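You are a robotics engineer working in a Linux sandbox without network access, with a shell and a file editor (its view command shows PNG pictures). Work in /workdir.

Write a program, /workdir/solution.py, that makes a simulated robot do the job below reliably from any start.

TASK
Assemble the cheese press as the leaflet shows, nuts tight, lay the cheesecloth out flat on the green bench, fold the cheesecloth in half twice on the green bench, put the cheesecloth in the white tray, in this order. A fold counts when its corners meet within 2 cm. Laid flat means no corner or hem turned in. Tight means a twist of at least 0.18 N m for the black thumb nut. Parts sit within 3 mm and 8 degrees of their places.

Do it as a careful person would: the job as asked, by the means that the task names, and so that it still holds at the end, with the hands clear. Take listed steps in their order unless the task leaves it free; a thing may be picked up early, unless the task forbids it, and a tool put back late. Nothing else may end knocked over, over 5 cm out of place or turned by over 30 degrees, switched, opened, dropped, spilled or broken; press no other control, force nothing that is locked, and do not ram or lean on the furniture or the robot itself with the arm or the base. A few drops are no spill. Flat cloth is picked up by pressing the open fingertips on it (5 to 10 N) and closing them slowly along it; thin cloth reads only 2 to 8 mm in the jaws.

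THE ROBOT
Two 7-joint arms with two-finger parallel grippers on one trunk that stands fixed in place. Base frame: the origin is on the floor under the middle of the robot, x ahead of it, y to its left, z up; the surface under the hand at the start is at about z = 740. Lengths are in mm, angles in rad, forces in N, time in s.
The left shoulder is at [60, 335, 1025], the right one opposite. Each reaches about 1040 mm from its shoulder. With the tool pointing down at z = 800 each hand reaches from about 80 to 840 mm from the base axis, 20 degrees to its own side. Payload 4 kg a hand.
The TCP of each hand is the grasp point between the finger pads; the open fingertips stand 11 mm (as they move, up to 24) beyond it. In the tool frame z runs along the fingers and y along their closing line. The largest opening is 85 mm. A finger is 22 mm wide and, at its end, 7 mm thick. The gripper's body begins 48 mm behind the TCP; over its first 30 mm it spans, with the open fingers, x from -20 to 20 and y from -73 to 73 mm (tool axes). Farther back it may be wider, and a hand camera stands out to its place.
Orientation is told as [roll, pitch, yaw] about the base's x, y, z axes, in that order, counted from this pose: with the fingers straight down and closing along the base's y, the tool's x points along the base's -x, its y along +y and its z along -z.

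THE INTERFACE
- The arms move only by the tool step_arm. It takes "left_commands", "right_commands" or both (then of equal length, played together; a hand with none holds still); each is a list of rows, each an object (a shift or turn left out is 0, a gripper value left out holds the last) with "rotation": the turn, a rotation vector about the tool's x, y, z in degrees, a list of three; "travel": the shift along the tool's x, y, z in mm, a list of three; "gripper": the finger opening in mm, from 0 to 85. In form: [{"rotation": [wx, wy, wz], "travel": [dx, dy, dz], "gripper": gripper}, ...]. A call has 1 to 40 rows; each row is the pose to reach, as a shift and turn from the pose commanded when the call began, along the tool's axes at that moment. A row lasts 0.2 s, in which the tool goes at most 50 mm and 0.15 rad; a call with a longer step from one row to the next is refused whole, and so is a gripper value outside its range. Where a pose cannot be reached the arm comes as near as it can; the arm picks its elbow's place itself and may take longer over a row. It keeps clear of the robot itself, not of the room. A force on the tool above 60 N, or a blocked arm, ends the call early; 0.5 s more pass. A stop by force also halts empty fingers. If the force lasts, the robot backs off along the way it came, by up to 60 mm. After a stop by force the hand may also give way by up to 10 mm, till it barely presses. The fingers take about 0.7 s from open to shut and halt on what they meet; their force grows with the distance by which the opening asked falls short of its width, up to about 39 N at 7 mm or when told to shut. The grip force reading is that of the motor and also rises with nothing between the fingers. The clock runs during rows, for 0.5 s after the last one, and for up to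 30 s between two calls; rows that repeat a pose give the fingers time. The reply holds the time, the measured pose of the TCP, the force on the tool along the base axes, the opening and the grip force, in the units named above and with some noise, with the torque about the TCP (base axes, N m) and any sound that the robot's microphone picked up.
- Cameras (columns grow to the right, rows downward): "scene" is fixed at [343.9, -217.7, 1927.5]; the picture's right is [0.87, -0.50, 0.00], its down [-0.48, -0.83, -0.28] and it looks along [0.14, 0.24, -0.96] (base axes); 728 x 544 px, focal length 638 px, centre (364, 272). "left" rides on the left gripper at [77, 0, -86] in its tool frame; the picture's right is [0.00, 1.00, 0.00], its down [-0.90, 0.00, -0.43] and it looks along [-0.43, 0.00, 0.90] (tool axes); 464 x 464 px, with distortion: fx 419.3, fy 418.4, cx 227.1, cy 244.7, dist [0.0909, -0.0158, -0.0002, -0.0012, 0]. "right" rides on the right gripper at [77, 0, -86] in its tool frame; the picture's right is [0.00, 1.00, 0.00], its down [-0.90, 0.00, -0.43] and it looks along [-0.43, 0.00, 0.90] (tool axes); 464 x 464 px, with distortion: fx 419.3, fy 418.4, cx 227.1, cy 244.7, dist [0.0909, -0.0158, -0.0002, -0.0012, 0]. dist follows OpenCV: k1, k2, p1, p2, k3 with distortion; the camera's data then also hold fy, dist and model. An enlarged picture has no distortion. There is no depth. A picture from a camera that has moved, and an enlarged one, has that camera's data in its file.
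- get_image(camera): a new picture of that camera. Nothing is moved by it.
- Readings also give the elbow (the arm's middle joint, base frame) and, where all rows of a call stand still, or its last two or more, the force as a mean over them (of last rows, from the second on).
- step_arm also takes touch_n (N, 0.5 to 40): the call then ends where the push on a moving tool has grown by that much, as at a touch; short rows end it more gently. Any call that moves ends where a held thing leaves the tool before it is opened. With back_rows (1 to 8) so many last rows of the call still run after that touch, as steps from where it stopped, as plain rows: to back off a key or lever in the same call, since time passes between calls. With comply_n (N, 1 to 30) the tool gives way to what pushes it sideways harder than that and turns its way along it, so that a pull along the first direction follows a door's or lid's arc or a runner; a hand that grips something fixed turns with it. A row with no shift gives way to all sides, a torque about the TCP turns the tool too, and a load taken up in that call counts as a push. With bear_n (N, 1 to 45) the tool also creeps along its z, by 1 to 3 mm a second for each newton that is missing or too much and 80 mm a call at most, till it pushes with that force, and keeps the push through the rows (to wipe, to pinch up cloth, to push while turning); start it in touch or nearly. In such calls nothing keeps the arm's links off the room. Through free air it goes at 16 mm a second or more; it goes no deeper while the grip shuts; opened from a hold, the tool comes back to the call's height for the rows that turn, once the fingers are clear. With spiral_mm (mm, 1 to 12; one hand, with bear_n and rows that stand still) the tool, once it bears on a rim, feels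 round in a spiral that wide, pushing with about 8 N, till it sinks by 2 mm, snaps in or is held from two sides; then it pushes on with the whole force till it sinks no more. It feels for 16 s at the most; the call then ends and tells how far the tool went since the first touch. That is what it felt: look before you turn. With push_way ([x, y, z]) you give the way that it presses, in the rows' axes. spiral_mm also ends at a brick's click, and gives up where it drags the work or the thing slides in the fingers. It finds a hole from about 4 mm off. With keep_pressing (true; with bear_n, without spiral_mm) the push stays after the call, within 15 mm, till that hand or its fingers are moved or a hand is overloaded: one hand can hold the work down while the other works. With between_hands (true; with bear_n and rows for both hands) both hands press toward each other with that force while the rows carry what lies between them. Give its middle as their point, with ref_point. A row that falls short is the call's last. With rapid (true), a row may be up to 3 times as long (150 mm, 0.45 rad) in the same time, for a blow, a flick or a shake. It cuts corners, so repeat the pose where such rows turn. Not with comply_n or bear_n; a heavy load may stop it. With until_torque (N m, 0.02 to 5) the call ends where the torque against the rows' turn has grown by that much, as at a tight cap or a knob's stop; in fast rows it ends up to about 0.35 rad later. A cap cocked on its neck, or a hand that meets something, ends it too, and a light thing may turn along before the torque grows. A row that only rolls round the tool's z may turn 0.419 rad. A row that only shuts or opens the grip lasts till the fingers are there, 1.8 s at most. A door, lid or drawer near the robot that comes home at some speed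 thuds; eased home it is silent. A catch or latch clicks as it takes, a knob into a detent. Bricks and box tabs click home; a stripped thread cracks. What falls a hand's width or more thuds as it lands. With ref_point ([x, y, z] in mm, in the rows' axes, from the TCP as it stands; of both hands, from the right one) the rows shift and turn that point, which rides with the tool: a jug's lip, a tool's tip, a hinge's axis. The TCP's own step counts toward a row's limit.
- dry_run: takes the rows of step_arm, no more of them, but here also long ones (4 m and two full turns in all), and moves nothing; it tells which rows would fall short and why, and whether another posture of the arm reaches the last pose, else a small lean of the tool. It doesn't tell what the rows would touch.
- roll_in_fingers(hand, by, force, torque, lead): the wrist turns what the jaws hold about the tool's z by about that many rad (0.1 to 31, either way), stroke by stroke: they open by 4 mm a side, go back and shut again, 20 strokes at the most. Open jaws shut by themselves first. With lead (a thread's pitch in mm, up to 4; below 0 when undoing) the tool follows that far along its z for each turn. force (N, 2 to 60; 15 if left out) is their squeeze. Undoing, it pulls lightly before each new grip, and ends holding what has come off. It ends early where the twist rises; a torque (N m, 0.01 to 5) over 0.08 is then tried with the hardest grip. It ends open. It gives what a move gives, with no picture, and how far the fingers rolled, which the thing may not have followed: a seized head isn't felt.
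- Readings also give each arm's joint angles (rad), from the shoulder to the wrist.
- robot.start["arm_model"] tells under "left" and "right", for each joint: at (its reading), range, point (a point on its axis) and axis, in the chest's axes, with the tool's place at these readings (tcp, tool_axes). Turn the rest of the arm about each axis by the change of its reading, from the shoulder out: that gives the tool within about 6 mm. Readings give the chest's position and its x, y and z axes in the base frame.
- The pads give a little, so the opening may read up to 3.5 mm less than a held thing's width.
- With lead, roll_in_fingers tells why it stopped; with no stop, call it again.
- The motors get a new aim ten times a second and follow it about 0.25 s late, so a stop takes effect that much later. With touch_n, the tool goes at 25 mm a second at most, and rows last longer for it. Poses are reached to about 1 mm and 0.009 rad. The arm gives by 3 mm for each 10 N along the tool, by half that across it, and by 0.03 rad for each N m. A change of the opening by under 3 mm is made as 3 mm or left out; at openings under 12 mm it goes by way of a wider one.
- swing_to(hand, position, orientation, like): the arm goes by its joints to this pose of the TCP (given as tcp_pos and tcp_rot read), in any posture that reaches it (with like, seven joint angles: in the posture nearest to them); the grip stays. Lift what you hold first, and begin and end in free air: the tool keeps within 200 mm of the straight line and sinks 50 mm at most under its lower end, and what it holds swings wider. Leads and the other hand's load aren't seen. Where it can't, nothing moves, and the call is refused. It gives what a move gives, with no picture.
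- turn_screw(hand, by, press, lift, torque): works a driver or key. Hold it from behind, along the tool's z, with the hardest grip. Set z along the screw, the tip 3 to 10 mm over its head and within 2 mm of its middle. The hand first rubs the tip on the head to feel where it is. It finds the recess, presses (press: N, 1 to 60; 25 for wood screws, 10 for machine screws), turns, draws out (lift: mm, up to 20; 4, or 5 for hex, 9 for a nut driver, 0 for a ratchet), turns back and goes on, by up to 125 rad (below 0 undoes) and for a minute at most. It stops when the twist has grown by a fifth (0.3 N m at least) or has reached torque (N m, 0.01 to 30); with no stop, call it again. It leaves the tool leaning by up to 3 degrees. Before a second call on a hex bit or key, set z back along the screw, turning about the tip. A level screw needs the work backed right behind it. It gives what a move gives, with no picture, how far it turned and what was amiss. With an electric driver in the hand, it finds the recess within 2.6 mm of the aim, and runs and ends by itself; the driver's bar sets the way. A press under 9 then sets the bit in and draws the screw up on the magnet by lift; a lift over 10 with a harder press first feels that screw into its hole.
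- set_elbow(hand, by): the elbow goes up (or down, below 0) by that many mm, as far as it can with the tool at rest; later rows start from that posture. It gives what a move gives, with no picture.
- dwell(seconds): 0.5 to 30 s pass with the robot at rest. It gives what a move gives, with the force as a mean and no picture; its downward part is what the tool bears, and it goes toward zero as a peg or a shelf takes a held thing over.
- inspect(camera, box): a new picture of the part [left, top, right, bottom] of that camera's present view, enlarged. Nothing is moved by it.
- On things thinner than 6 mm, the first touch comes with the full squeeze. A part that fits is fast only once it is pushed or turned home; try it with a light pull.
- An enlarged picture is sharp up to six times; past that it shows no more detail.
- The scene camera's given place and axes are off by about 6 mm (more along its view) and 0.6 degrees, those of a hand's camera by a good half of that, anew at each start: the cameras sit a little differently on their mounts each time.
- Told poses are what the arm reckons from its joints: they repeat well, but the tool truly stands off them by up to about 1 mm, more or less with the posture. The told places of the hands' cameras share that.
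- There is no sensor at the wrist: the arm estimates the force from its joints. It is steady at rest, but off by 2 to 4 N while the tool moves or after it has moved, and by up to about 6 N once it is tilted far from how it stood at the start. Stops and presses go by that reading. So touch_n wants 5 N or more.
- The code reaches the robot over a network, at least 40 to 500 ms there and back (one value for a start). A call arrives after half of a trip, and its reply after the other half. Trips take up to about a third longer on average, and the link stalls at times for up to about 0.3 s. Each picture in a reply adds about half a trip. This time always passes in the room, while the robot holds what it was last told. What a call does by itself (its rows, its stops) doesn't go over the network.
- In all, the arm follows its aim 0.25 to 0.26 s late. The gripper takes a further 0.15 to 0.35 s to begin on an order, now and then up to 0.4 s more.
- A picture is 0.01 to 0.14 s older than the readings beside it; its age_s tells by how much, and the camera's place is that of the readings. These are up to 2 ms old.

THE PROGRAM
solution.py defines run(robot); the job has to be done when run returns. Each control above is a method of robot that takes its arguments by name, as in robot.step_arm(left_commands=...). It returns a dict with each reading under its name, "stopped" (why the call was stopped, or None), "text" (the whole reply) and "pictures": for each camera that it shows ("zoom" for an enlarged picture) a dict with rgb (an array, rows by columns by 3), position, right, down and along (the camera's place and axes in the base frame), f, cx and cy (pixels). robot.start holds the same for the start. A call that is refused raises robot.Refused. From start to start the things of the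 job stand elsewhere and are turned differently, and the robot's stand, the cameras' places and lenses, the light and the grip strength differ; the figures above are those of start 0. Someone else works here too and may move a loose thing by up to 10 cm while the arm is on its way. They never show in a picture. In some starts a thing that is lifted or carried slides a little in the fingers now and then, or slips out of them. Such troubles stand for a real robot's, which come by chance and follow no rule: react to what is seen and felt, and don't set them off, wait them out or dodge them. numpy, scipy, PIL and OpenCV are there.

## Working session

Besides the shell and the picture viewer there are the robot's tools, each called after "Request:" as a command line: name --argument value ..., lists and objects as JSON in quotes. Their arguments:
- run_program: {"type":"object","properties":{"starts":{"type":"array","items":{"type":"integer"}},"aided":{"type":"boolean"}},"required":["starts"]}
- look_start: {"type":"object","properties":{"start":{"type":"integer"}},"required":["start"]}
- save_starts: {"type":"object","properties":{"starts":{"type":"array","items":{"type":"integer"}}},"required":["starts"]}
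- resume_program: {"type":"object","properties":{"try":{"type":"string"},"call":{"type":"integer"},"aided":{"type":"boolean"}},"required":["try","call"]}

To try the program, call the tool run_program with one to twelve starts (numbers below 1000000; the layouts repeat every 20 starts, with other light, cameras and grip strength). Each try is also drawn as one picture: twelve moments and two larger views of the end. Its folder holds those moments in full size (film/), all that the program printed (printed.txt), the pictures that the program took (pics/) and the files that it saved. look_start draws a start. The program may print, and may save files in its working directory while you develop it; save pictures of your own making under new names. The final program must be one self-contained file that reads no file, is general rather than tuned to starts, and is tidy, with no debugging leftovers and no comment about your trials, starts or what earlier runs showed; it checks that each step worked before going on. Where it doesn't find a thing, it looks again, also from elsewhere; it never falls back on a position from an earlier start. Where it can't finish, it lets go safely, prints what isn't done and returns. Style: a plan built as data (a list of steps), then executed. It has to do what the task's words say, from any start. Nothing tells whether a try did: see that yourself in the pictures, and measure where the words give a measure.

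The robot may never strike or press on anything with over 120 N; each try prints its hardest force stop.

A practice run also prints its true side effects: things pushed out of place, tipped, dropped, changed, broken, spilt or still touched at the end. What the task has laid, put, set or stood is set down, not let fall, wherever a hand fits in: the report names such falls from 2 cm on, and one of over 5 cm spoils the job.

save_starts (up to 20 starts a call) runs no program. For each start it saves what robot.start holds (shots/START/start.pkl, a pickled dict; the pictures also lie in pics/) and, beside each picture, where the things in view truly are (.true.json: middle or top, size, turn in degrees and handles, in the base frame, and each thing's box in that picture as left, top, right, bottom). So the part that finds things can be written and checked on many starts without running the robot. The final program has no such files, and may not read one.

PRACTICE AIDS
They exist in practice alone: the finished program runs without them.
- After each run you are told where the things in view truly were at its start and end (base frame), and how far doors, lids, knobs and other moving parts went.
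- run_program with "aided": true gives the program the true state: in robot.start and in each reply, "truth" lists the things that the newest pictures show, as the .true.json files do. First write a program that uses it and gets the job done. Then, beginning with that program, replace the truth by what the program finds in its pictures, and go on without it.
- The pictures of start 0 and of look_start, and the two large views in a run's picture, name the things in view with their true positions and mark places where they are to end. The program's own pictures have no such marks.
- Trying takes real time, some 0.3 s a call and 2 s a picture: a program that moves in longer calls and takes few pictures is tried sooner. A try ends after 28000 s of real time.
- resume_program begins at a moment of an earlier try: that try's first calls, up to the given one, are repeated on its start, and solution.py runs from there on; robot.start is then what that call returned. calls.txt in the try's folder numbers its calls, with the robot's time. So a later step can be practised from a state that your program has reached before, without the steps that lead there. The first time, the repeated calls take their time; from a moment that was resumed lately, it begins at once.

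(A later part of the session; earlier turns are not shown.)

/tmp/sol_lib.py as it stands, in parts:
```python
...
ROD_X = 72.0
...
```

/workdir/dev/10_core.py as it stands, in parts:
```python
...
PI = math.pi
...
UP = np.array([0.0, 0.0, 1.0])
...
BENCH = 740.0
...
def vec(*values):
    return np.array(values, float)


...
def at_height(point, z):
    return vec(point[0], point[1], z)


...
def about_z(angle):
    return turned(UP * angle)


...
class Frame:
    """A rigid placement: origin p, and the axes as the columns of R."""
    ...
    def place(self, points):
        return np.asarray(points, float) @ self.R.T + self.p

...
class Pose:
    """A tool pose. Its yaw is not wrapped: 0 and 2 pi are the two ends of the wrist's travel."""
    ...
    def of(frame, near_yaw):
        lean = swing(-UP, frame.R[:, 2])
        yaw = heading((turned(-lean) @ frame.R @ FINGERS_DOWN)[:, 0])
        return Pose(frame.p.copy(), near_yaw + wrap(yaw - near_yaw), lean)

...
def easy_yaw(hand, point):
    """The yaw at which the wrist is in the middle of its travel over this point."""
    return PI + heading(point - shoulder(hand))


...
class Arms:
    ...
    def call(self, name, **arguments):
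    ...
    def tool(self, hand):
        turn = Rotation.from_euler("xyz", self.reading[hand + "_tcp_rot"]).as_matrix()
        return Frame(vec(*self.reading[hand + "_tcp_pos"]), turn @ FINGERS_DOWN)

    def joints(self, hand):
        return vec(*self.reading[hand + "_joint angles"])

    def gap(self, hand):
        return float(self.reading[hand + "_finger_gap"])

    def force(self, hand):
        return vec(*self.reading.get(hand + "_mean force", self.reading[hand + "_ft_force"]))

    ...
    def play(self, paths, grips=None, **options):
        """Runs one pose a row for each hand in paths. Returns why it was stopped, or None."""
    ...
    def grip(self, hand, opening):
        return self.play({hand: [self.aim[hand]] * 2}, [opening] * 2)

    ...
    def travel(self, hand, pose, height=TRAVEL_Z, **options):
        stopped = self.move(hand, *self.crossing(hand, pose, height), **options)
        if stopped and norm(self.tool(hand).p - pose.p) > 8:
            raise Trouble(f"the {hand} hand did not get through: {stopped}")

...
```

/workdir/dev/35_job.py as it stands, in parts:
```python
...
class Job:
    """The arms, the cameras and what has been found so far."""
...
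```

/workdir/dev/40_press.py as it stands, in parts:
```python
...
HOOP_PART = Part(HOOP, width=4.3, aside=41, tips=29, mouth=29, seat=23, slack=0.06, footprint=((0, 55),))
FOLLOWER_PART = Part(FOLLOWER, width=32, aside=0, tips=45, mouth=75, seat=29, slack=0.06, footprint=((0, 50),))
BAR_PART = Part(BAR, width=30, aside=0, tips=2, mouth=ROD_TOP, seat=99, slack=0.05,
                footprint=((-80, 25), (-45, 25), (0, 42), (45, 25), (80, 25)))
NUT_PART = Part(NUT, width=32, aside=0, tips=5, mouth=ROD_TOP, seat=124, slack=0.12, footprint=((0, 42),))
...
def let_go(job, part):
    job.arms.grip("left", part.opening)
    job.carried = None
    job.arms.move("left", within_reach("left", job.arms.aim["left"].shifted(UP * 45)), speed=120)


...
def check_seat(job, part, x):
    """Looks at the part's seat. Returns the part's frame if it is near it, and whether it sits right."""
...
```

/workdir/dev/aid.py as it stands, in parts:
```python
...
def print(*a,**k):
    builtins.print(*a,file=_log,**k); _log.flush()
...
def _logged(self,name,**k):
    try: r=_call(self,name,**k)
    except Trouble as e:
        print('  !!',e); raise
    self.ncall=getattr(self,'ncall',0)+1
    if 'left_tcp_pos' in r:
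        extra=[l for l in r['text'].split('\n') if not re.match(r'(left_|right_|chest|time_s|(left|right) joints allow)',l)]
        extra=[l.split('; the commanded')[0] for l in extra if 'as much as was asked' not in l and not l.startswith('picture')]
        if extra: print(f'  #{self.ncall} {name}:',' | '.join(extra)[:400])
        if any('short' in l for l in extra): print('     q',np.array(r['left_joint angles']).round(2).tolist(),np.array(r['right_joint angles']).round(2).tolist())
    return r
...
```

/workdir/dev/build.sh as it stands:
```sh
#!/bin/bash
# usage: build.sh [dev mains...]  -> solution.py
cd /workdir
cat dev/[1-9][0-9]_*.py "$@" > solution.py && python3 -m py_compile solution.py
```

```bash
cd /workdir; cat runs/019_start40/log.txt | cut -c1-230; for n in 45 49 56; do echo == $n; grep -E "TROUBLE|END|check_seat|short|wound" runs/019_start$n/log.txt | cut -c1-230; done
```

```text
[7s #2] find_from_afar(base,[500. 270. 740.],340) -> (F[667.6 273.3 739.9]y-27.1t0.0, F[425.4 402.5 740. ]y-0.3t0.0) 
[13s #4] find_nearby(base,F[667.6 273.3 739.9]y-27.1t0.0,45) -> (F[689.3 262.1 739.5]y-27.5t0.1, 0.52) 
[27s #8] find_base() -> None F[689.  265.4 739.4]y-26.7t0.1 mount [-2.   2.5 -4.3] [0.01, -0.15, -0.46]
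[34s #10] find_from_afar(nut,[500. 270. 740.],340) -> (F[533.8 225.4 747. ]y-0.0t0.0, F[340.1 226.2 747. ]y-0.0t0.0, F[562.6 441.3 747. ]y-0.0t0.0, F[513.  470.3 747. ]y-0.0t0.0) 
[34s #10] find_from_afar(hoop,[500. 270. 740.],340) -> (F[528.6 443.7 749. ]y-0.0t0.0, F[516.3 416.8 749. ]y-0.0t0.0) 
[38s #12] find_nearby(hoop,F[528.6 443.7 749. ]y-0.0t0.0,30) -> (F[522.  435.8 748.5]y-0.5t10.9, 0.81) 
[42s #14] find_nearby(hoop,F[522.  435.8 748.5]y-0.5t10.9,30) -> (F[521.9 435.2 748.2]y-0.5t11.1, 0.82) 
[47s #16] lower(left,800.75) -> 0.45 [555.7 410.5 801.2]
[50s #18] take(hoop,F[521.9 435.2 748.2]y-0.5t11.1) -> None held F[ -6.6 -41.4  52.8]y45.0t11.0 gap 5.5
[57s #20] lower(left,789.18) -> 3.32 [608.1  98.8 792.5]
[61s #22] set_down() -> F[610. 140. 740.]y180.0t0.0 
[64s #24] find_nearby(hoop,F[610. 140. 740.]y180.0t0.0,30) -> (F[609.6 140.1 740.1]y0.0t0.4, 0.85) 
[68s #26] lower(left,793.32) -> -0.02 [595.  100.8 793.3]
[72s #28] take(hoop,F[609.6 140.1 740.1]y0.0t0.4) -> None held F[  0.5 -41.8  53.2]y-19.8t0.5 gap 5.3
[74s #30] sight_held() -> None F[ -2.1 -39.2  52.6]y180.0t0.6 axis[0.6 0. ] a=0.73
[74s #30] sight_base() -> True F[688.7 264.9 740. ]y-26.8t0.0 a=0.67
[78s #32] settle(left,P[672.3 229.2 826.6]y2.67l0.01) -> None err [-0.2 -0.2 -0. ]
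[80s #33] lower(left,811.61) -> 4.69 [672.2 229.1 816.3]
[87s #37] sight_base() -> True F[689.2 265.  740. ]y-26.6t0.0 a=0.69
[87s #37] find_nearby(hoop,F[689.2 265.  763. ]y-26.6t0.0,25) -> (F[689.7 265.  762.5]y-0.0t0.2, 0.84) 
[87s #37] check_seat(hoop,0.00) -> (F[689.7 265.  762.5]y-26.6t0.2, True) off [ 0.5  0.2 -0.5]
[92s #39] find_from_afar(nut,[500. 270. 740.],340) -> (F[533.9 225.4 747. ]y-0.0t0.0, F[340.1 226.3 747. ]y-0.0t0.0, F[714.1 311.3 747. ]y0.0t0.0, F[746.3 281.  747. ]y0.0t0.0) 
[92s #39] find_from_afar(follower,[500. 270. 740.],340) -> (F[490.4 298.2 749. ]y-0.0t0.0, F[768.5 224.1 749. ]y0.0t0.0, F[631.5 313.5 749. ]y0.0t0.0) 
[98s #41] find_nearby(follower,F[490.4 298.2 749. ]y-0.0t0.0,30) -> (F[487.6 299.9 748.3]y-0.0t0.7, 0.59) 
[103s #43] lower(left,816.17) -> -0.37 [488.7 300.1 815.8]
[107s #45] take(follower,F[487.6 299.9 748.3]y-0.0t0.7) -> None held F[-0.8  0.1 68. ]y-4.9t0.5 gap 31.2
  #46 step_arm: stopped in row 1 (left hand): the held thing left the tool
END the left hand did not get through: stopped in row 1 (left hand): the held thing left the tool; the commanded pose is now the measured one
== 45
[54s #26] check_seat(hoop,0.00) -> (F[585.5 390.1 762.9]y58.8t0.0, True) off [ 0.4  0.4 -0.1]
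take TROUBLE the fingers missed the follower
END the fingers missed the follower
== 49
[67s #29] check_seat(hoop,0.00) -> (F[694.1 289.  762.3]y-83.7t0.1, True) off [ 0.7 -0.5 -0.7]
[126s #60] check_seat(follower,0.00) -> (F[694.8 289.6 768.4]y-83.7t0.4, True) off [ 0.2  0.4 -0.6]
[174s #81] check_seat(bar,0.00) -> (F[694.5 289.5 838.9]y-83.3t0.2, True) off [ 0.4 -0.  -0.1]
[214s #104] check_seat(nut,-72.00) -> (F[686.6 361.5 864. ]y-83.8t0.0, True) off [ 0.2 -0.4  0. ]
[249s #125] check_seat(nut,72.00) -> (F[703.3 217.7 865.4]y0.8t4.3, False) off [0.7 1.  1.4]
[285s #146] check_seat(nut,72.00) -> (F[704.1 210.3 864. ]y-83.7t0.1, True) off [ 0.4 -0.2 -0. ]
wound 0.7800090000337505
[307s #158] check_seat(nut,-72.00) -> (F[688.5 353.7 864. ]y-83.7t0.0, True) off [ 0.3 -0.2 -0. ]
wound 5.757178307148669
[357s #185] check_seat(nut,72.00) -> (F[704.5 209.9 863.1]y-83.6t0.0, True) off [ 0.3 -0.  -0.9]
== 56
[63s #26] check_seat(hoop,0.00) -> (F[620.5 282.8 762.5]y85.2t0.2, True) off [-1.1  0.5 -0.5]
[100s #45] check_seat(follower,0.00) -> (F[620.8 284.3 769.2]y85.1t0.7, True) off [0.1 0.4 0.2]
[160s #74] check_seat(bar,0.00) -> (F[621.  283.3 839.2]y85.2t0.2, True) off [-0.8 -0.2  0.2]
[196s #93] check_seat(nut,-72.00) -> (F[615.2 212.  864.2]y85.3t0.0, True) off [-0.1  0.1  0.2]
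[265s #120] check_seat(nut,72.00) -> (F[624.6 362.7 863.9]y91.8t0.1, True) off [-0.2 -0.1 -0.1]
wound 0.4559929999428327
[289s #132] check_seat(nut,-72.00) -> (F[629.3 218.7 863.7]y91.8t0.1, True) off [-0.1  0.1 -0.3]
wound 13.931562921569675
[361s #163] check_seat(nut,72.00) -> (F[626.  362.5 861.6]y-0.4t4.8, False) off [-0.3 -1.2 -2.4]
```

```bash
cd /workdir; for n in 49 56; do echo == $n; grep -vE "find_from_afar|find_nearby" runs/019_start$n/log.txt | sed -n '/check_seat(follower/,$p' | cut -c1-215; done; tail -5 runs/019_start45/log.txt | cut -c1-200
```

```text
== 49
[126s #60] check_seat(follower,0.00) -> (F[694.8 289.6 768.4]y-83.7t0.4, True) off [ 0.2  0.4 -0.6]
[150s #68] lower(left,782.42) -> 0.18 [381.2 358.2 782.6]
[153s #70] take(bar,F[380.4 358.9 757.4]y-90.0t1.0) -> None held F[ 0.3 -1.6 25.1]y179.8t1.4 gap 30.0
[159s #72] sight_held() -> None F[ 1.7  0.1 27. ]y-180.0t0.9 axis[-0.8  0.4] a=0.78
[159s #72] sight_base() -> True F[694.6 290.1 740. ]y-83.9t0.0 a=0.66
[164s #76] settle(left,P[694.8 291.4 912. ]y1.68l0.02) -> None err [-0.7 -0.  -0.1]
[167s #77] lower(left,862.01) -> 2.79 [694.4 291.  864.8]
[174s #81] sight_base() -> True F[694.5 289.9 740. ]y-83.7t0.0 a=0.62
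[174s #81] check_seat(bar,0.00) -> (F[694.5 289.5 838.9]y-83.3t0.2, True) off [ 0.4 -0.  -0.1]
[192s #89] lower(left,776.87) -> 0.23 [497.5 248.2 777.1]
[195s #91] take(nut,F[497.6 248.3 749. ]y-0.2t1.2) -> None held F[-0.4 -0.3 28.4]y-11.2t1.1 gap 31.6
[198s #93] sight_held() -> None F[-1.2  0.9 28.6]y180.0t0.6 axis[-0.3 -0.5] a=0.77
[198s #93] sight_base() -> True F[694.8 289.9 740. ]y-83.8t0.0 a=0.71
[203s #97] settle(left,P[688.3 362.3 913.6]y3.25l0.01) -> None err [0.1 0.7 0.7]
[204s #98] lower(left,888.60) -> 17.00 [688.8 362.2 905.6]
  #99 step_arm: the left tool went since the first touch: [-1.2, -0.2, -13.7] | stopped in row 2 (left hand): it sank and bears again, or is held from two sides
[209s #100] lower(left,888.60) -> 3.70 [687.7 362.1 892.3]
[214s #104] sight_base() -> True F[694.8 290.2 740. ]y-83.8t0.0 a=0.75
[214s #104] check_seat(nut,-72.00) -> (F[686.6 361.5 864. ]y-83.8t0.0, True) off [ 0.2 -0.4  0. ]
[232s #112] lower(left,776.98) -> -2.08 [396.2 195.2 774.9]
[234s #114] take(nut,F[396.3 195.3 749.1]y0.1t0.8) -> None held F[-0.1  0.1 26.2]y-52.8t0.5 gap 31.2
[238s #116] sight_held() -> None F[-1.   1.2 26.3]y180.0t0.3 axis[0.1 0.3] a=0.80
[238s #116] sight_base() -> True F[694.3 290.  740. ]y-83.8t0.0 a=0.75
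[243s #120] settle(left,P[702.9 219.8 911.3]y3.25l0.01) -> None err [-0.4 -0.1 -0.5]
[245s #121] lower(left,886.25) -> 4.35 [702.5 219.1 890.6]
[249s #125] sight_base() -> True F[694.2 289.8 740. ]y-83.7t0.0 a=0.73
[249s #125] check_seat(nut,72.00) -> (F[703.3 217.7 865.4]y0.8t4.3, False) off [0.7 1.  1.4]
[254s #127] lower(left,893.20) -> -0.30 [702.9 218.6 892.9]
[257s #129] take(nut,F[703.3 217.7 865.4]y0.8t4.3) -> None held F[ 0.6  0.7 27.9]y-11.0t4.4 gap 32.0
[259s #131] sight_held() -> None F[ 0.5  1.3 28.6]y180.0t4.5 axis[-4.5 -0.5] a=0.73
[259s #131] sight_base() -> False F[694.2 289.8 740. ]y-83.7t0.0 a=0.25
[270s #135] find_base() -> None F[696.7 282.1 739.9]y-83.7t0.0 mount [-0.1  0.9 -3.3] [0.42, 0.07, -0.0]
[273s #137] sight_held() -> None F[ 0.1  1.3 28.8]y180.0t4.4 axis[-4.4 -0.5] a=0.71
[273s #137] sight_base() -> True F[696.6 282.1 740. ]y-83.7t0.0 a=0.78
[278s #141] settle(left,P[706.5 211.9 913.7]y3.25l0.08) -> None err [ 0.5  0.7 -0.5]
[280s #142] lower(left,888.71) -> 4.69 [706.5 211.2 893.4]
[285s #146] sight_base() -> True F[696.4 282.3 740. ]y-83.7t0.0 a=0.72
[285s #146] check_seat(nut,72.00) -> (F[704.1 210.3 864. ]y-83.7t0.1, True) off [ 0.4 -0.2 -0. ]
CALL 146
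[296s #152] settle(left,P[688.6 353.9 892. ]y5.56l0.00) -> None err [-0.3 -0.1  0. ]
  shut T [0.17, 0.13, -0.08] [-0.   0.2 -1.1]
  #154 step_arm: stopped in row 3 (left hand): the torque grew by the amount asked
  stroke 5.20 got 0.78 t 300.5 p [688.  353.9 891. ] F [-1.  -0.3 -0.9] T [0.16, 0.1, 0.0] q7 -1.306 gap 32.0 stopped in row 3 (left hand): the torque grew by the amount asked; the
wound 0.7800090000337505
[307s #158] sight_base() -> True F[696.6 282.5 740. ]y-83.7t0.0 a=0.78
[307s #158] check_seat(nut,-72.00) -> (F[688.5 353.7 864. ]y-83.7t0.0, True) off [ 0.3 -0.2 -0. ]
[319s #164] settle(left,P[704.5 210.9 892. ]y5.68l0.00) -> None err [-0.6 -0.7 -0.1]
  shut T [0.28, -0.2, -0.01] [-0.8 -0.2 -0.1]
  stroke 5.20 got 5.21 t 326.1 p [704.4 211.4 891.2] F [-1.3  2.1 -0.5] T [0.12, -0.02, 0.02] q7 2.136 gap 31.6 
[337s #171] settle(left,P[704.5 210.9 891. ]y5.68l0.00) -> None err [ 0.1  1.1 -0.7]
  shut T [0.0, -0.04, -0.11] [-2.1 -0.4 -0.2]
  #173 step_arm: stopped in row 2 (left hand): the torque grew by the amount asked
  stroke 5.20 got 0.55 t 340.2 p [703.9 210.7 890.4] F [-1.  -1.  -0.2] T [0.19, -0.06, -0.1] q7 -1.984 gap 31.2 stopped in row 2 (left hand): the torque grew by the amount asked; the
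wound 5.757178307148669
  stroke 0.15 got 0.15 t 341.7 p [703.8 210.7 890.3] F [-4.8 -0.5 14.9] T [0.2, 0.26, 0.04] q7 -1.843 gap 31.2 
  stroke 0.15 got 0.14 t 343.1 p [703.7 210.6 890.2] F [-5.5 -0.2 15.2] T [0.13, 0.1, -0.03] q7 -1.709 gap 31.2 
  stroke 0.15 got 0.15 t 344.6 p [703.7 210.6 890.1] F [-5.6 -0.4 15.1] T [0.19, 0.19, 0.04] q7 -1.571 gap 31.2 
  stroke 0.15 got 0.15 t 345.9 p [703.6 210.6 890. ] F [-4.5 -0.4 13.5] T [0.25, 0.3, 0.02] q7 -1.429 gap 31.2 
  stroke 0.15 got 0.15 t 347.4 p [703.5 210.6 889.9] F [-5.9  0.8 14.6] T [0.03, 0.13, 0.09] q7 -1.293 gap 31.2 
  stroke 0.15 got 0.15 t 348.8 p [703.5 210.7 889.8] F [-5.5  0.1 13.6] T [0.3, 0.22, 0.0] q7 -1.154 gap 31.2 
  stroke 0.15 got 0.15 t 350.2 p [703.4 210.7 889.7] F [-5.6  0.3 16.1] T [0.01, 0.31, -0.04] q7 -1.016 gap 31.2 
  stroke 0.15 got 0.15 t 351.9 p [703.4 210.7 889.6] F [-5.8 -0.6 15.7] T [0.28, 0.22, -0.01] q7 -0.876 gap 31.2 
[357s #185] sight_base() -> True F[696.6 281.8 740. ]y-83.6t0.0 a=0.77
[357s #185] check_seat(nut,72.00) -> (F[704.5 209.9 863.1]y-83.6t0.0, True) off [ 0.3 -0.  -0.9]
== 56
[100s #45] check_seat(follower,0.00) -> (F[620.8 284.3 769.2]y85.1t0.7, True) off [0.1 0.4 0.2]
[118s #51] lower(left,781.15) -> -0.45 [267.5 332.5 780.7]
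[121s #53] take(bar,F[266.8 331.3 756.2]y-89.1t4.1) -> None held F[ 1.3 -2.4 25. ]y-0.2t3.1 gap 30.0
[127s #55] lower(left,761.10) -> 3.30 [267.5  42.3 764.4]
[130s #57] set_down() -> F[270.  40. 740.]y105.0t0.0 
[138s #61] lower(left,763.20) -> 0.00 [267.1  40.5 763.2]
[141s #63] take(bar,F[266.8  40.5 738.2]y104.4t1.1) -> None held F[-0.2  0.2 25. ]y-179.6t1.1 gap 30.0
[145s #65] sight_held() -> None F[-0.2 -0.3 24.2]y-180.0t0.4 axis[-0.4  0. ] a=0.80
[145s #65] sight_base() -> True F[620.8 283.4 740. ]y85.2t0.0 a=0.64
[150s #69] settle(left,P[620.5 283.1 909.2]y1.49l0.01) -> None err [ 0.7  0.3 -0. ]
[154s #70] lower(left,859.24) -> 3.16 [621.  282.9 862.4]
[160s #74] sight_base() -> True F[620.9 284.1 740. ]y85.2t0.0 a=0.64
[160s #74] check_seat(bar,0.00) -> (F[621.  283.3 839.2]y85.2t0.2, True) off [-0.8 -0.2  0.2]
[177s #80] lower(left,776.29) -> 0.31 [275.9 190.2 776.6]
[180s #82] take(nut,F[275.3 190.5 748.5]y0.1t0.8) -> None held F[-0.2 -0.4 28.3]y-33.9t0.6 gap 32.1
[184s #84] sight_held() -> None F[-1.7  1.3 27.7]y180.0t0.1 axis[-0.1 -0.1] a=0.77
[184s #84] sight_base() -> True F[621.1 284.  740. ]y85.2t0.0 a=0.71
[189s #88] settle(left,P[616.9 213.4 912.7]y3.06l0.00) -> None err [0.3 0.  0.2]
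[192s #89] lower(left,887.74) -> 4.16 [616.5 213.  891.9]
[196s #93] sight_base() -> True F[621.2 283.8 740. ]y85.3t0.0 a=0.72
[196s #93] check_seat(nut,-72.00) -> (F[615.2 212.  864.2]y85.3t0.0, True) off [-0.1  0.1  0.2]
[211s #99] lower(left,776.19) -> -1.09 [385.9 179.  775.1]
[215s #101] take(nut,F[385.9 177.7 748.4]y-0.0t0.2) -> None held F[ 0.   1.2 27.1]y-26.0t0.3 gap 32.1
[218s #103] sight_held() -> None F[-0.2  1.5 26.2]y180.0t0.7 axis[0.4 0.5] a=0.80
[218s #103] sight_base() -> True F[620.9 283.8 740. ]y85.3t0.0 a=0.71
[223s #107] settle(left,P[626.9 357.4 911.2]y3.06l0.01) -> None err [ 0.3 -0.5  0.1]
[225s #108] lower(left,886.23) -> 17.87 [627.4 356.5 904.1]
  #109 step_arm: the left tool went since the first touch: [-2.8, 7.1, -1.1]
[245s #110] lower(left,886.23) -> 3.27 [624.3 364.1 889.5]
[250s #114] sight_base() -> False F[620.9 283.8 740. ]y85.3t0.0 a=0.26
[261s #118] find_base() -> None F[626.9 291.1 739.7]y91.8t0.0 mount [-0.7  2.5 -0.7] [-0.25, -0.13, -0.26]
[265s #120] sight_base() -> True F[626.8 291.  740. ]y91.8t0.0 a=0.75
[265s #120] check_seat(nut,72.00) -> (F[624.6 362.7 863.9]y91.8t0.1, True) off [-0.2 -0.1 -0.1]
CALL 120
[278s #126] settle(left,P[629.1 219.  892. ]y5.76l0.00) -> None err [-0.2  0.2  0.7]
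  shut T [0.06, -0.34, 0.03] [-1.2 -0.1 -1.4]
  #128 step_arm: stopped in row 2 (left hand): the torque grew by the amount asked
  stroke 5.20 got 0.46 t 281.4 p [629.2 219.4 892.8] F [-1.5  0.4 -0.1] T [0.11, -0.4, 0.21] q7 -1.934 gap 31.6 stopped in row 2 (left hand): the torque grew by the amount asked; the
wound 0.4559929999428327
[289s #132] sight_base() -> True F[627.2 290.8 740. ]y91.8t0.0 a=0.73
[289s #132] check_seat(nut,-72.00) -> (F[629.3 218.7 863.7]y91.8t0.1, True) off [-0.1  0.1 -0.3]
[301s #138] settle(left,P[624.9 362.8 892. ]y6.00l0.00) -> None err [-0.1  0.   1. ]
  shut T [0.18, -0.45, 0.15] [-2.  -0.1  0.2]
  stroke 5.20 got 5.20 t 309.9 p [625.6 364.2 892. ] F [-1.4 -0.1 -0.7] T [0.6, -0.41, 0.24] q7 1.803 gap 30.8 
[317s #142] settle(left,P[624.9 362.8 891. ]y6.00l0.00) -> None err [ 0.2  0.1 -0.5]
  shut T [0.2, -0.29, 0.24] [-1.1  0.1  0.1]
  stroke 5.20 got 5.21 t 324.1 p [625.9 364.3 889.6] F [-2.8  0.9 -0.4] T [0.19, -0.36, 0.15] q7 1.845 gap 31.2 
[334s #149] settle(left,P[624.9 362.8 889.9]y6.00l0.00) -> None err [-0.8 -0.8 -0. ]
  shut T [0.31, -0.36, 0.11] [-1.   0.4 -0.7]
  #151 step_arm: stopped in row 10 (left hand): the torque grew by the amount asked
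  stroke 5.20 got 3.52 t 341.3 p [624.7 363.7 888.8] F [-1.1  1.4 -0.6] T [0.12, -0.23, 0.11] q7 0.522 gap 31.2 stopped in row 10 (left hand): the torque grew by the amount asked; th
wound 13.931562921569675
  stroke 0.15 got 0.16 t 342.8 p [624.5 363.7 888.6] F [-6.4 -0.3 17.7] T [0.27, -0.05, 0.22] q7 0.66 gap 31.2 
  stroke 0.15 got 0.15 t 344.3 p [624.6 363.7 888.5] F [-5.8 -1.2 15.5] T [0.17, -0.09, 0.16] q7 0.787 gap 31.2 
  stroke 0.15 got 0.15 t 345.8 p [624.5 363.6 888.4] F [-5.7  0.1 12.9] T [0.05, -0.08, 0.22] q7 0.918 gap 31.2 
  stroke 0.15 got 0.15 t 347.3 p [624.5 363.5 888.3] F [-5.5 -0.8 14.2] T [0.01, 0.1, 0.25] q7 1.051 gap 31.2 
  stroke 0.15 got 0.15 t 348.8 p [624.4 363.1 888.2] F [-5.5  0.2 14.5] T [0.01, 0.13, 0.23] q7 1.182 gap 31.2 
  stroke 0.15 got 0.15 t 350.5 p [624.4 363.1 888.1] F [-4.7  0.7 15.8] T [0.0, 0.23, 0.28] q7 1.311 gap 31.2 
  stroke 0.15 got 0.15 t 352.0 p [624.3 363.  888. ] F [-4.5  0.7 14.5] T [0.0, -0.06, 0.23] q7 1.438 gap 31.2 
  stroke 0.15 got 0.15 t 353.5 p [624.3 363.  887.9] F [-5.3 -0.1 13.8] T [0.15, -0.04, 0.24] q7 1.574 gap 30.8 
[361s #163] sight_base() -> True F[626.9 290.8 740. ]y91.7t0.0 a=0.73
[361s #163] check_seat(nut,72.00) -> (F[626.  362.5 861.6]y-0.4t4.8, False) off [-0.3 -1.2 -2.4]
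[58s #28] find_from_afar(follower,[500. 270. 740.],340) -> (F[364.1 338.3 749. ]y0.0t0.0, F[566.5 316.2 749. ]y0.0t0.0, F[530.  340.5 749. ]y0.0t0.0) 
[62s #30] find_nearby(follower,F[364.1 338.3 749. ]y0.0t0.0,30) -> (F[366.1 338.6 749.4]y-0.0t0.3, 0.74) 
[66s #32] lower(left,817.21) -> -0.61 [366.7 340.6 816.6]
take TROUBLE the fingers missed the follower
END the fingers missed the follower
```

```bash
cd /workdir; cat > dev/main_p4.py <<'E'
def stroke(g,angle,step,rest=0,**k):
    P=g.aim['left']; n=math.ceil(angle/step-1e-6); y0=Pose.of(g.tool('left'),P.yaw).yaw
    path=[Pose(P.p-UP*1.25*a/(2*PI),P.yaw-a,P.lean) for a in np.arange(1,n+1)*angle/n]
    st=g.play({'left':path+path[-1:]*rest},**k)
    got=y0-Pose.of(g.tool('left'),P.yaw-(angle/2 if st else angle)).yaw
    if st: g.aim['left'].yaw=y0-got
    T=[g.call('dwell',seconds=.5)['left_ft_torque'][2] for _ in range(2)] if rest else ''
    print(f"  stroke {got:.2f} t {g.reading['time_s']:.0f} p {g.tool('left').p} F {g.force('left')} T {g.reading['left_ft_torque'][2]} {T} gap {g.gap('left')}",(st or '')[:50]); return got,st
def regrip(g,P,y0):
    n=max(1,math.ceil(abs(y0-P.yaw)/.41))
    g.play({'left':[P]*2+[Pose(P.p,P.yaw+(y0-P.yaw)*(i+1)/n) for i in range(n)]},[44]*(n+2)); g.grip('left',0); print('  shut T',g.reading['left_ft_torque'][2])
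def wind(job,x,z,total):
    g=job.arms; done=0; rod=job.base.place(vec(x,0,0))
    g.travel('left',Pose(at_height(rod,BENCH+z+5+23),easy_yaw('left',rod)),height=940,grip=46); q=g.joints('left')[6]; y0=g.aim['left'].yaw+q+2.7
    while done<total-.05:
        regrip(g,Pose(at_height(rod,BENCH+z+5+23-1.25*done/(2*PI)),g.aim['left'].yaw),y0)
        got,st=stroke(g,min(5.2,total-done),.41,until_torque=.5); done+=got
        if st: break
    return done,y0,rod
def run(robot):
  job=Job(robot); g=job.arms; job.base=Frame(vec(626.8,291,740),about_z(math.radians(91.8))); job.mounts['left']=np.r_[-.7,2.5,-.7,np.radians([-.25,-.13,-.26])]
  job.fitted=[(HOOP_PART,0),(FOLLOWER_PART,0),(BAR_PART,0)]
  try:
    wind(job,-ROD_X,124,35); let_go(job,NUT_PART); check_seat(job,NUT_PART,-ROD_X)
    d,y0,rod=wind(job,ROD_X,124,26); print('CALL',g.ncall,y0,rod)
    over=0
    for k in range(4):
        regrip(g,Pose(at_height(rod,BENCH+117+5+23),g.aim['left'].yaw),y0); T0=g.reading['left_ft_torque'][2]
        for i in range(13):
            stroke(g,.4,.1,1,bear_n=15)
            if g.reading['left_ft_torque'][2]-T0>.3: over+=1
            if over>3: break
        if over>3: break
    let_go(job,NUT_PART); check_seat(job,NUT_PART,ROD_X); check_seat(job,NUT_PART,-ROD_X)
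  except Trouble as e: print('END',e)
E
sed -i "s/if 'as much as was asked' not in l and/if 'as much as was asked' not in l and 'amount asked' not in l and/" dev/aid.py
dev/build.sh dev/aid.py dev/trace.py dev/main_p4.py
```

```text
(no output)
```

Request:
resume_program --try "019_start56" --call 120

```text
start 56: the program crashed; ended at 266 s after 0 calls; force stops 0; side effects: none; picture: runs/020_start56/film.png
truly, at the start (base frame, mm): cheese press base middle [620.0, 285.0, 810.0], turned -95.0 degrees; cheese hoop middle [362.0, 386.0, 775.0], turned -10.0 degrees; wooden follower middle [378.0, 273.0, 784.0], turned -89.0 degrees; press bar middle [267.0, 331.0, 766.0], turned -89.0 degrees; black thumb nut middle [274.0, 191.0, 757.0], turned -89.0 degrees; black thumb nut middle [386.0, 178.0, 757.0], turned 67.0 degrees; cheesecloth middle [482.0, 20.0, 748.0], its own corners [[615.0, -100.0, 741.0], [625.0, 99.0, 741.0], [332.0, 100.0, 741.0], [369.0, -115.0, 741.0]], 59% lying open; green bench top [613.0, -120.0, 740.0], turned -90.0 degrees; cloth tray top [455.0, -320.0, 744.0], turned -83.0 degrees; press parts board middle [338.0, 298.0, 748.0], turned -89.0 degrees; white tray middle [455.0, -320.0, 755.0], turned -83.0 degrees
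truly, at the end (base frame, mm): cheese press base middle [626.0, 292.0, 810.0], turned -88.0 degrees; cheese hoop middle [627.0, 291.0, 789.0], turned -108.0 degrees; wooden follower middle [627.0, 292.0, 804.0], turned -166.0 degrees; press bar middle [627.0, 292.0, 848.0], turned -88.0 degrees; black thumb nut middle [629.0, 220.0, 872.0], turned -53.0 degrees; black thumb nut middle [624.0, 364.0, 872.0], turned 90.0 degrees; cheesecloth middle [482.0, 20.0, 748.0], its own corners [[615.0, -100.0, 741.0], [625.0, 99.0, 741.0], [332.0, 100.0, 741.0], [369.0, -115.0, 741.0]], 59% lying open; green bench top [613.0, -120.0, 740.0], turned -90.0 degrees; cloth tray top [455.0, -320.0, 744.0], turned -83.0 degrees; press parts board middle [338.0, 298.0, 748.0], turned -89.0 degrees; cheese press leaflet middle [896.0, 90.0, 873.0], turned -92.0 degrees
Traceback (most recent call last):
  File "solution.py", line 1151, in run
    job=Job(robot); g=job.arms; job.base=Frame(vec(626.8,291,740),about_z(math.radians(91.8))); job.mounts['left']=np.r_[-.7,2.5,-.7,np.radians([-.25,-.13,-.26])]
  File "solution.py", line 1114, in _i
    def _i(self,robot): _init(self,robot); J[0]=self; self.arms.ncall=0
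                        ~~~~~^^^^^^^^^^^^
  File "solution.py", line 679, in __init__
    self.scene = View(robot.start["pictures"]["scene"])
                      ~~~~~~~~~~~~~~~~~~~~~~~^^^^^^^^^
KeyError: 'scene'
```

```bash
cd /workdir; grep -vE "find_from_afar|find_nearby" runs/020*/log.txt | cut -c1-170
```

```text
(no output)
```

```bash
cd /workdir; ls; ls dev; wc -l dev/*.py; cat dev/10_core.py
```

```text
__pycache__
dev
pics
runs
shots
solution.py
start0
v
10_core.py
20_vision.py
25_models.py
30_parts.py
35_job.py
40_press.py
aid.py
base0.py
build.sh
cl.py
dims.py
main_c1.py
main_c10.py
main_c2.py
main_c3.py
main_c4.py
main_c5.py
main_c6.py
main_c7.py
main_c8.py
main_c9.py
main_data.py
main_p1.py
main_p2.py
main_p3.py
main_p4.py
show.py
tools.py
trace.py
   283 dev/10_core.py
    91 dev/20_vision.py
   269 dev/25_models.py
    26 dev/30_parts.py
    68 dev/35_job.py
   295 dev/40_press.py
    51 dev/aid.py
    39 dev/base0.py
    49 dev/cl.py
    36 dev/dims.py
    32 dev/main_c1.py
    41 dev/main_c10.py
    51 dev/main_c2.py
    50 dev/main_c3.py
    70 dev/main_c4.py
    19 dev/main_c5.py
    85 dev/main_c6.py
    83 dev/main_c7.py
    40 dev/main_c8.py
    57 dev/main_c9.py
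    37 dev/main_data.py
    42 dev/main_p1.py
    16 dev/main_p2.py
    30 dev/main_p3.py
    35 dev/main_p4.py
     5 dev/show.py
    35 dev/tools.py
    47 dev/trace.py
  1982 total
"""Assemble the cheese press, then spread, fold and put away the cheesecloth.

Lengths are in mm and angles in rad, in the robot's base frame unless a name says otherwise.
"""
import math
from dataclasses import dataclass, field

import cv2
import numpy as np
from scipy import ndimage
from scipy.optimize import least_squares
from scipy.spatial.transform import Rotation

PI = math.pi
HANDS = ("left", "right")
SIDE = {"left": 1.0, "right": -1.0}
UP = np.array([0.0, 0.0, 1.0])
FINGERS_DOWN = np.diag([-1.0, 1.0, -1.0])
BENCH = 740.0
TRAVEL_Z = 975.0


class Trouble(Exception):
    """A step did not work out; it may be tried again."""


# ---------------------------------------------------------------- geometry

def vec(*values):
    return np.array(values, float)


def norm(v):
    return float(np.linalg.norm(v))


def unit(v):
    return np.asarray(v, float) / max(norm(v), 1e-9)


def at_height(point, z):
    return vec(point[0], point[1], z)


def heading(v):
    return math.atan2(v[1], v[0])


def along(angle):
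    return vec(math.cos(angle), math.sin(angle), 0.0)


def wrap(angle, period=2 * PI):
    return (angle + period / 2) % period - period / 2


def turned(rotvec):
    return Rotation.from_rotvec(rotvec).as_matrix()


def about_z(angle):
    return turned(UP * angle)


def rotvec_of(matrix):
    return Rotation.from_matrix(matrix).as_rotvec()


def swing(a, b):
    """The smallest rotation, as a vector, that takes direction a to direction b."""
    axis = np.cross(a, b)
    return unit(axis) * math.atan2(norm(axis), float(np.dot(a, b)))


@dataclass
class Frame:
    """A rigid placement: origin p, and the axes as the columns of R."""
    p: np.ndarray
    R: np.ndarray = field(default_factory=lambda: np.eye(3))

    def __matmul__(self, other):
        return Frame(self.p + self.R @ other.p, self.R @ other.R)

    def inverse(self):
        return Frame(-self.R.T @ self.p, self.R.T)

    def place(self, points):
        return np.asarray(points, float) @ self.R.T + self.p

    def local(self, points):
        return (np.asarray(points, float) - self.p) @ self.R

    def nudged(self, step):
        return Frame(self.p + step[:3], turned(step[3:6]) @ self.R)

    @property
    def yaw(self):
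        return heading(self.R[:, 0])

    @property
    def tilt(self):
        return math.acos(min(1.0, abs(self.R[2, 2])))


@dataclass
class Pose:
    """A tool pose. Its yaw is not wrapped: 0 and 2 pi are the two ends of the wrist's travel."""
    p: np.ndarray
    yaw: float = PI
    lean: np.ndarray = field(default_factory=lambda: np.zeros(3))

    @staticmethod
    def of(frame, near_yaw):
        lean = swing(-UP, frame.R[:, 2])
        yaw = heading((turned(-lean) @ frame.R @ FINGERS_DOWN)[:, 0])
        return Pose(frame.p.copy(), near_yaw + wrap(yaw - near_yaw), lean)

    @property
    def frame(self):
        return Frame(self.p, turned(self.lean) @ about_z(self.yaw) @ FINGERS_DOWN)

    def shifted(self, shift):
        return Pose(self.p + shift, self.yaw, self.lean)

    def at(self, z):
        return Pose(at_height(self.p, z), self.yaw, self.lean)

    def toward(self, other, share):
        return Pose(self.p + (other.p - self.p) * share, self.yaw + (other.yaw - self.yaw) * share,
                    self.lean + (other.lean - self.lean) * share)


def shoulder(hand):
    return vec(60.0, 335.0 * SIDE[hand], 1025.0)


def easy_yaw(hand, point):
    """The yaw at which the wrist is in the middle of its travel over this point."""
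    return PI + heading(point - shoulder(hand))


def nearest_yaw(yaw, wanted, period=2 * PI):
    return wanted + wrap(yaw - wanted, period)


def stretch(hand, pose):
    """How far the wrist is from the shoulder in this pose."""
    return norm(pose.p - 310 * pose.frame.R[:, 2] - shoulder(hand))


def within_reach(hand, pose):
    """The pose, leaning toward the shoulder or away from it as far as the arm needs."""
    inward = np.cross(UP, unit(at_height(shoulder(hand) - pose.p, 0)))
    way = inward if stretch(hand, pose) > 500 else -inward
    for angle in np.arange(0, 1.2, 0.02):
        leaning = Pose(pose.p, pose.yaw, pose.lean + way * angle)
        if 248 < stretch(hand, leaning) < 724:
            break
    return leaning


# ---------------------------------------------------------------- the arms

class Arms:
    """Moves the two arms in base-frame poses and keeps their latest readings."""

    def __init__(self, robot):
        self.robot = robot
        self.reading = robot.start
        self.aim = {}
        for hand in HANDS:
            roll = self.joints(hand)[6]
            self.aim[hand] = Pose.of(self.tool(hand), easy_yaw(hand, self.tool(hand).p) - SIDE[hand] * roll)

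    def call(self, name, **arguments):
        try:
            reply = getattr(self.robot, name)(**arguments)
        except self.robot.Refused as refusal:
            raise Trouble(f"{name} was refused: {refusal}") from refusal
        if "left_tcp_pos" in reply:
            self.reading = reply
        return reply

    def tool(self, hand):
        turn = Rotation.from_euler("xyz", self.reading[hand + "_tcp_rot"]).as_matrix()
        return Frame(vec(*self.reading[hand + "_tcp_pos"]), turn @ FINGERS_DOWN)

    def joints(self, hand):
        return vec(*self.reading[hand + "_joint angles"])

    def gap(self, hand):
        return float(self.reading[hand + "_finger_gap"])

    def force(self, hand):
        return vec(*self.reading.get(hand + "_mean force", self.reading[hand + "_ft_force"]))

    def resync(self, hand):
        self.aim[hand] = Pose.of(self.tool(hand), self.aim[hand].yaw)

    def rows(self, hand, poses, grips=None):
        start = self.aim[hand].frame.inverse()
        rows = []
        for i, pose in enumerate(poses):
            step = start @ pose.frame
            rows.append({"travel": step.p.tolist(), "rotation": np.degrees(rotvec_of(step.R)).tolist()})
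            if grips is not None and grips[i] is not None:
                rows[-1]["gripper"] = float(grips[i])
        return rows

    def play(self, paths, grips=None, **options):
        """Runs one pose a row for each hand in paths. Returns why it was stopped, or None."""
        for first in range(0, len(next(iter(paths.values()))), 40):
            part = slice(first, first + 40)
            commands = {hand + "_commands": self.rows(hand, path[part], grips and grips[part])
                        for hand, path in paths.items()}
            reply = self.call("step_arm", **commands, **options)
            stopped = reply["stopped"] or ("out of reach" if "out of reach" in reply["text"] else None)
            for hand, path in paths.items():
                self.aim[hand] = path[part][-1]
                if stopped or "bear_n" in options:
                    self.resync(hand)
            if stopped:
                return stopped
        return None

    def trace(self, routes, speed):
        """Cuts routes (equally many way poses for each hand) into rows."""
        paths = {hand: [] for hand in routes}
        here = {hand: self.aim[hand] for hand in routes}
        for goals in zip(*routes.values()):
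            count = 1
            for hand, goal in zip(routes, goals):
                turn = abs(goal.yaw - here[hand].yaw) + norm(goal.lean - here[hand].lean)
                count = max(count, math.ceil(norm(goal.p - here[hand].p) / (0.2 * speed)), math.ceil(turn / 0.14))
            for hand, goal in zip(routes, goals):
                paths[hand] += [here[hand].toward(goal, (i + 1) / count) for i in range(count)]
                here[hand] = goal
        return paths

    def move_both(self, routes, speed=230.0, grip=None, rest=0, **options):
        paths = self.trace(routes, speed)
        paths = {hand: path + path[-1:] * rest for hand, path in paths.items()}
        count = len(next(iter(paths.values())))
        return self.play(paths, None if grip is None else [grip] * count, **options)

    def move(self, hand, *route, **options):
        return self.move_both({hand: route}, **options)

    def grip(self, hand, opening):
        return self.play({hand: [self.aim[hand]] * 2}, [opening] * 2)

    def settle(self, hand, pose):
        """Goes to the pose and takes out what the readings show of the remaining error."""
        self.move(hand, pose, speed=100)
        for _ in range(3):
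            tool, aim = Pose.of(self.tool(hand), pose.yaw), self.aim[hand]
            if norm((tool.p - pose.p)[:2]) < 0.3 and abs(tool.yaw - pose.yaw) < 0.003:
                return
            self.move(hand, Pose(aim.p + pose.p - tool.p, aim.yaw + pose.yaw - tool.yaw, aim.lean))

    def lower(self, hand, z, touch=7.0):
        """Feels its way straight down to z. Returns how far above z it ended."""
        self.move(hand, self.aim[hand].at(z), speed=25, touch_n=touch)
        return self.tool(hand).p[2] - z

    def crossing(self, hand, pose, height):
        """A route to the pose that goes up to this height, across and down."""
        here = self.aim[hand]
        top = [here.at(max(here.p[2], height)), pose.at(max(pose.p[2], height))]
        return [within_reach(hand, way) for way in top] + [pose]

    def travel(self, hand, pose, height=TRAVEL_Z, **options):
        stopped = self.move(hand, *self.crossing(hand, pose, height), **options)
        if stopped and norm(self.tool(hand).p - pose.p) > 8:
            raise Trouble(f"the {hand} hand did not get through: {stopped}")

    def park(self, **options):
        """Takes both arms out of the scene camera's way."""
        spots = {hand: Pose(vec(270, 560 * SIDE[hand], 1100), PI + 0.7 * SIDE[hand]) for hand in HANDS}
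        routes = {hand: self.crossing(hand, spot, TRAVEL_Z) for hand, spot in spots.items()
                  if norm(self.aim[hand].p - spot.p) > 5}
        if routes:
            self.move_both(routes, **options)
```

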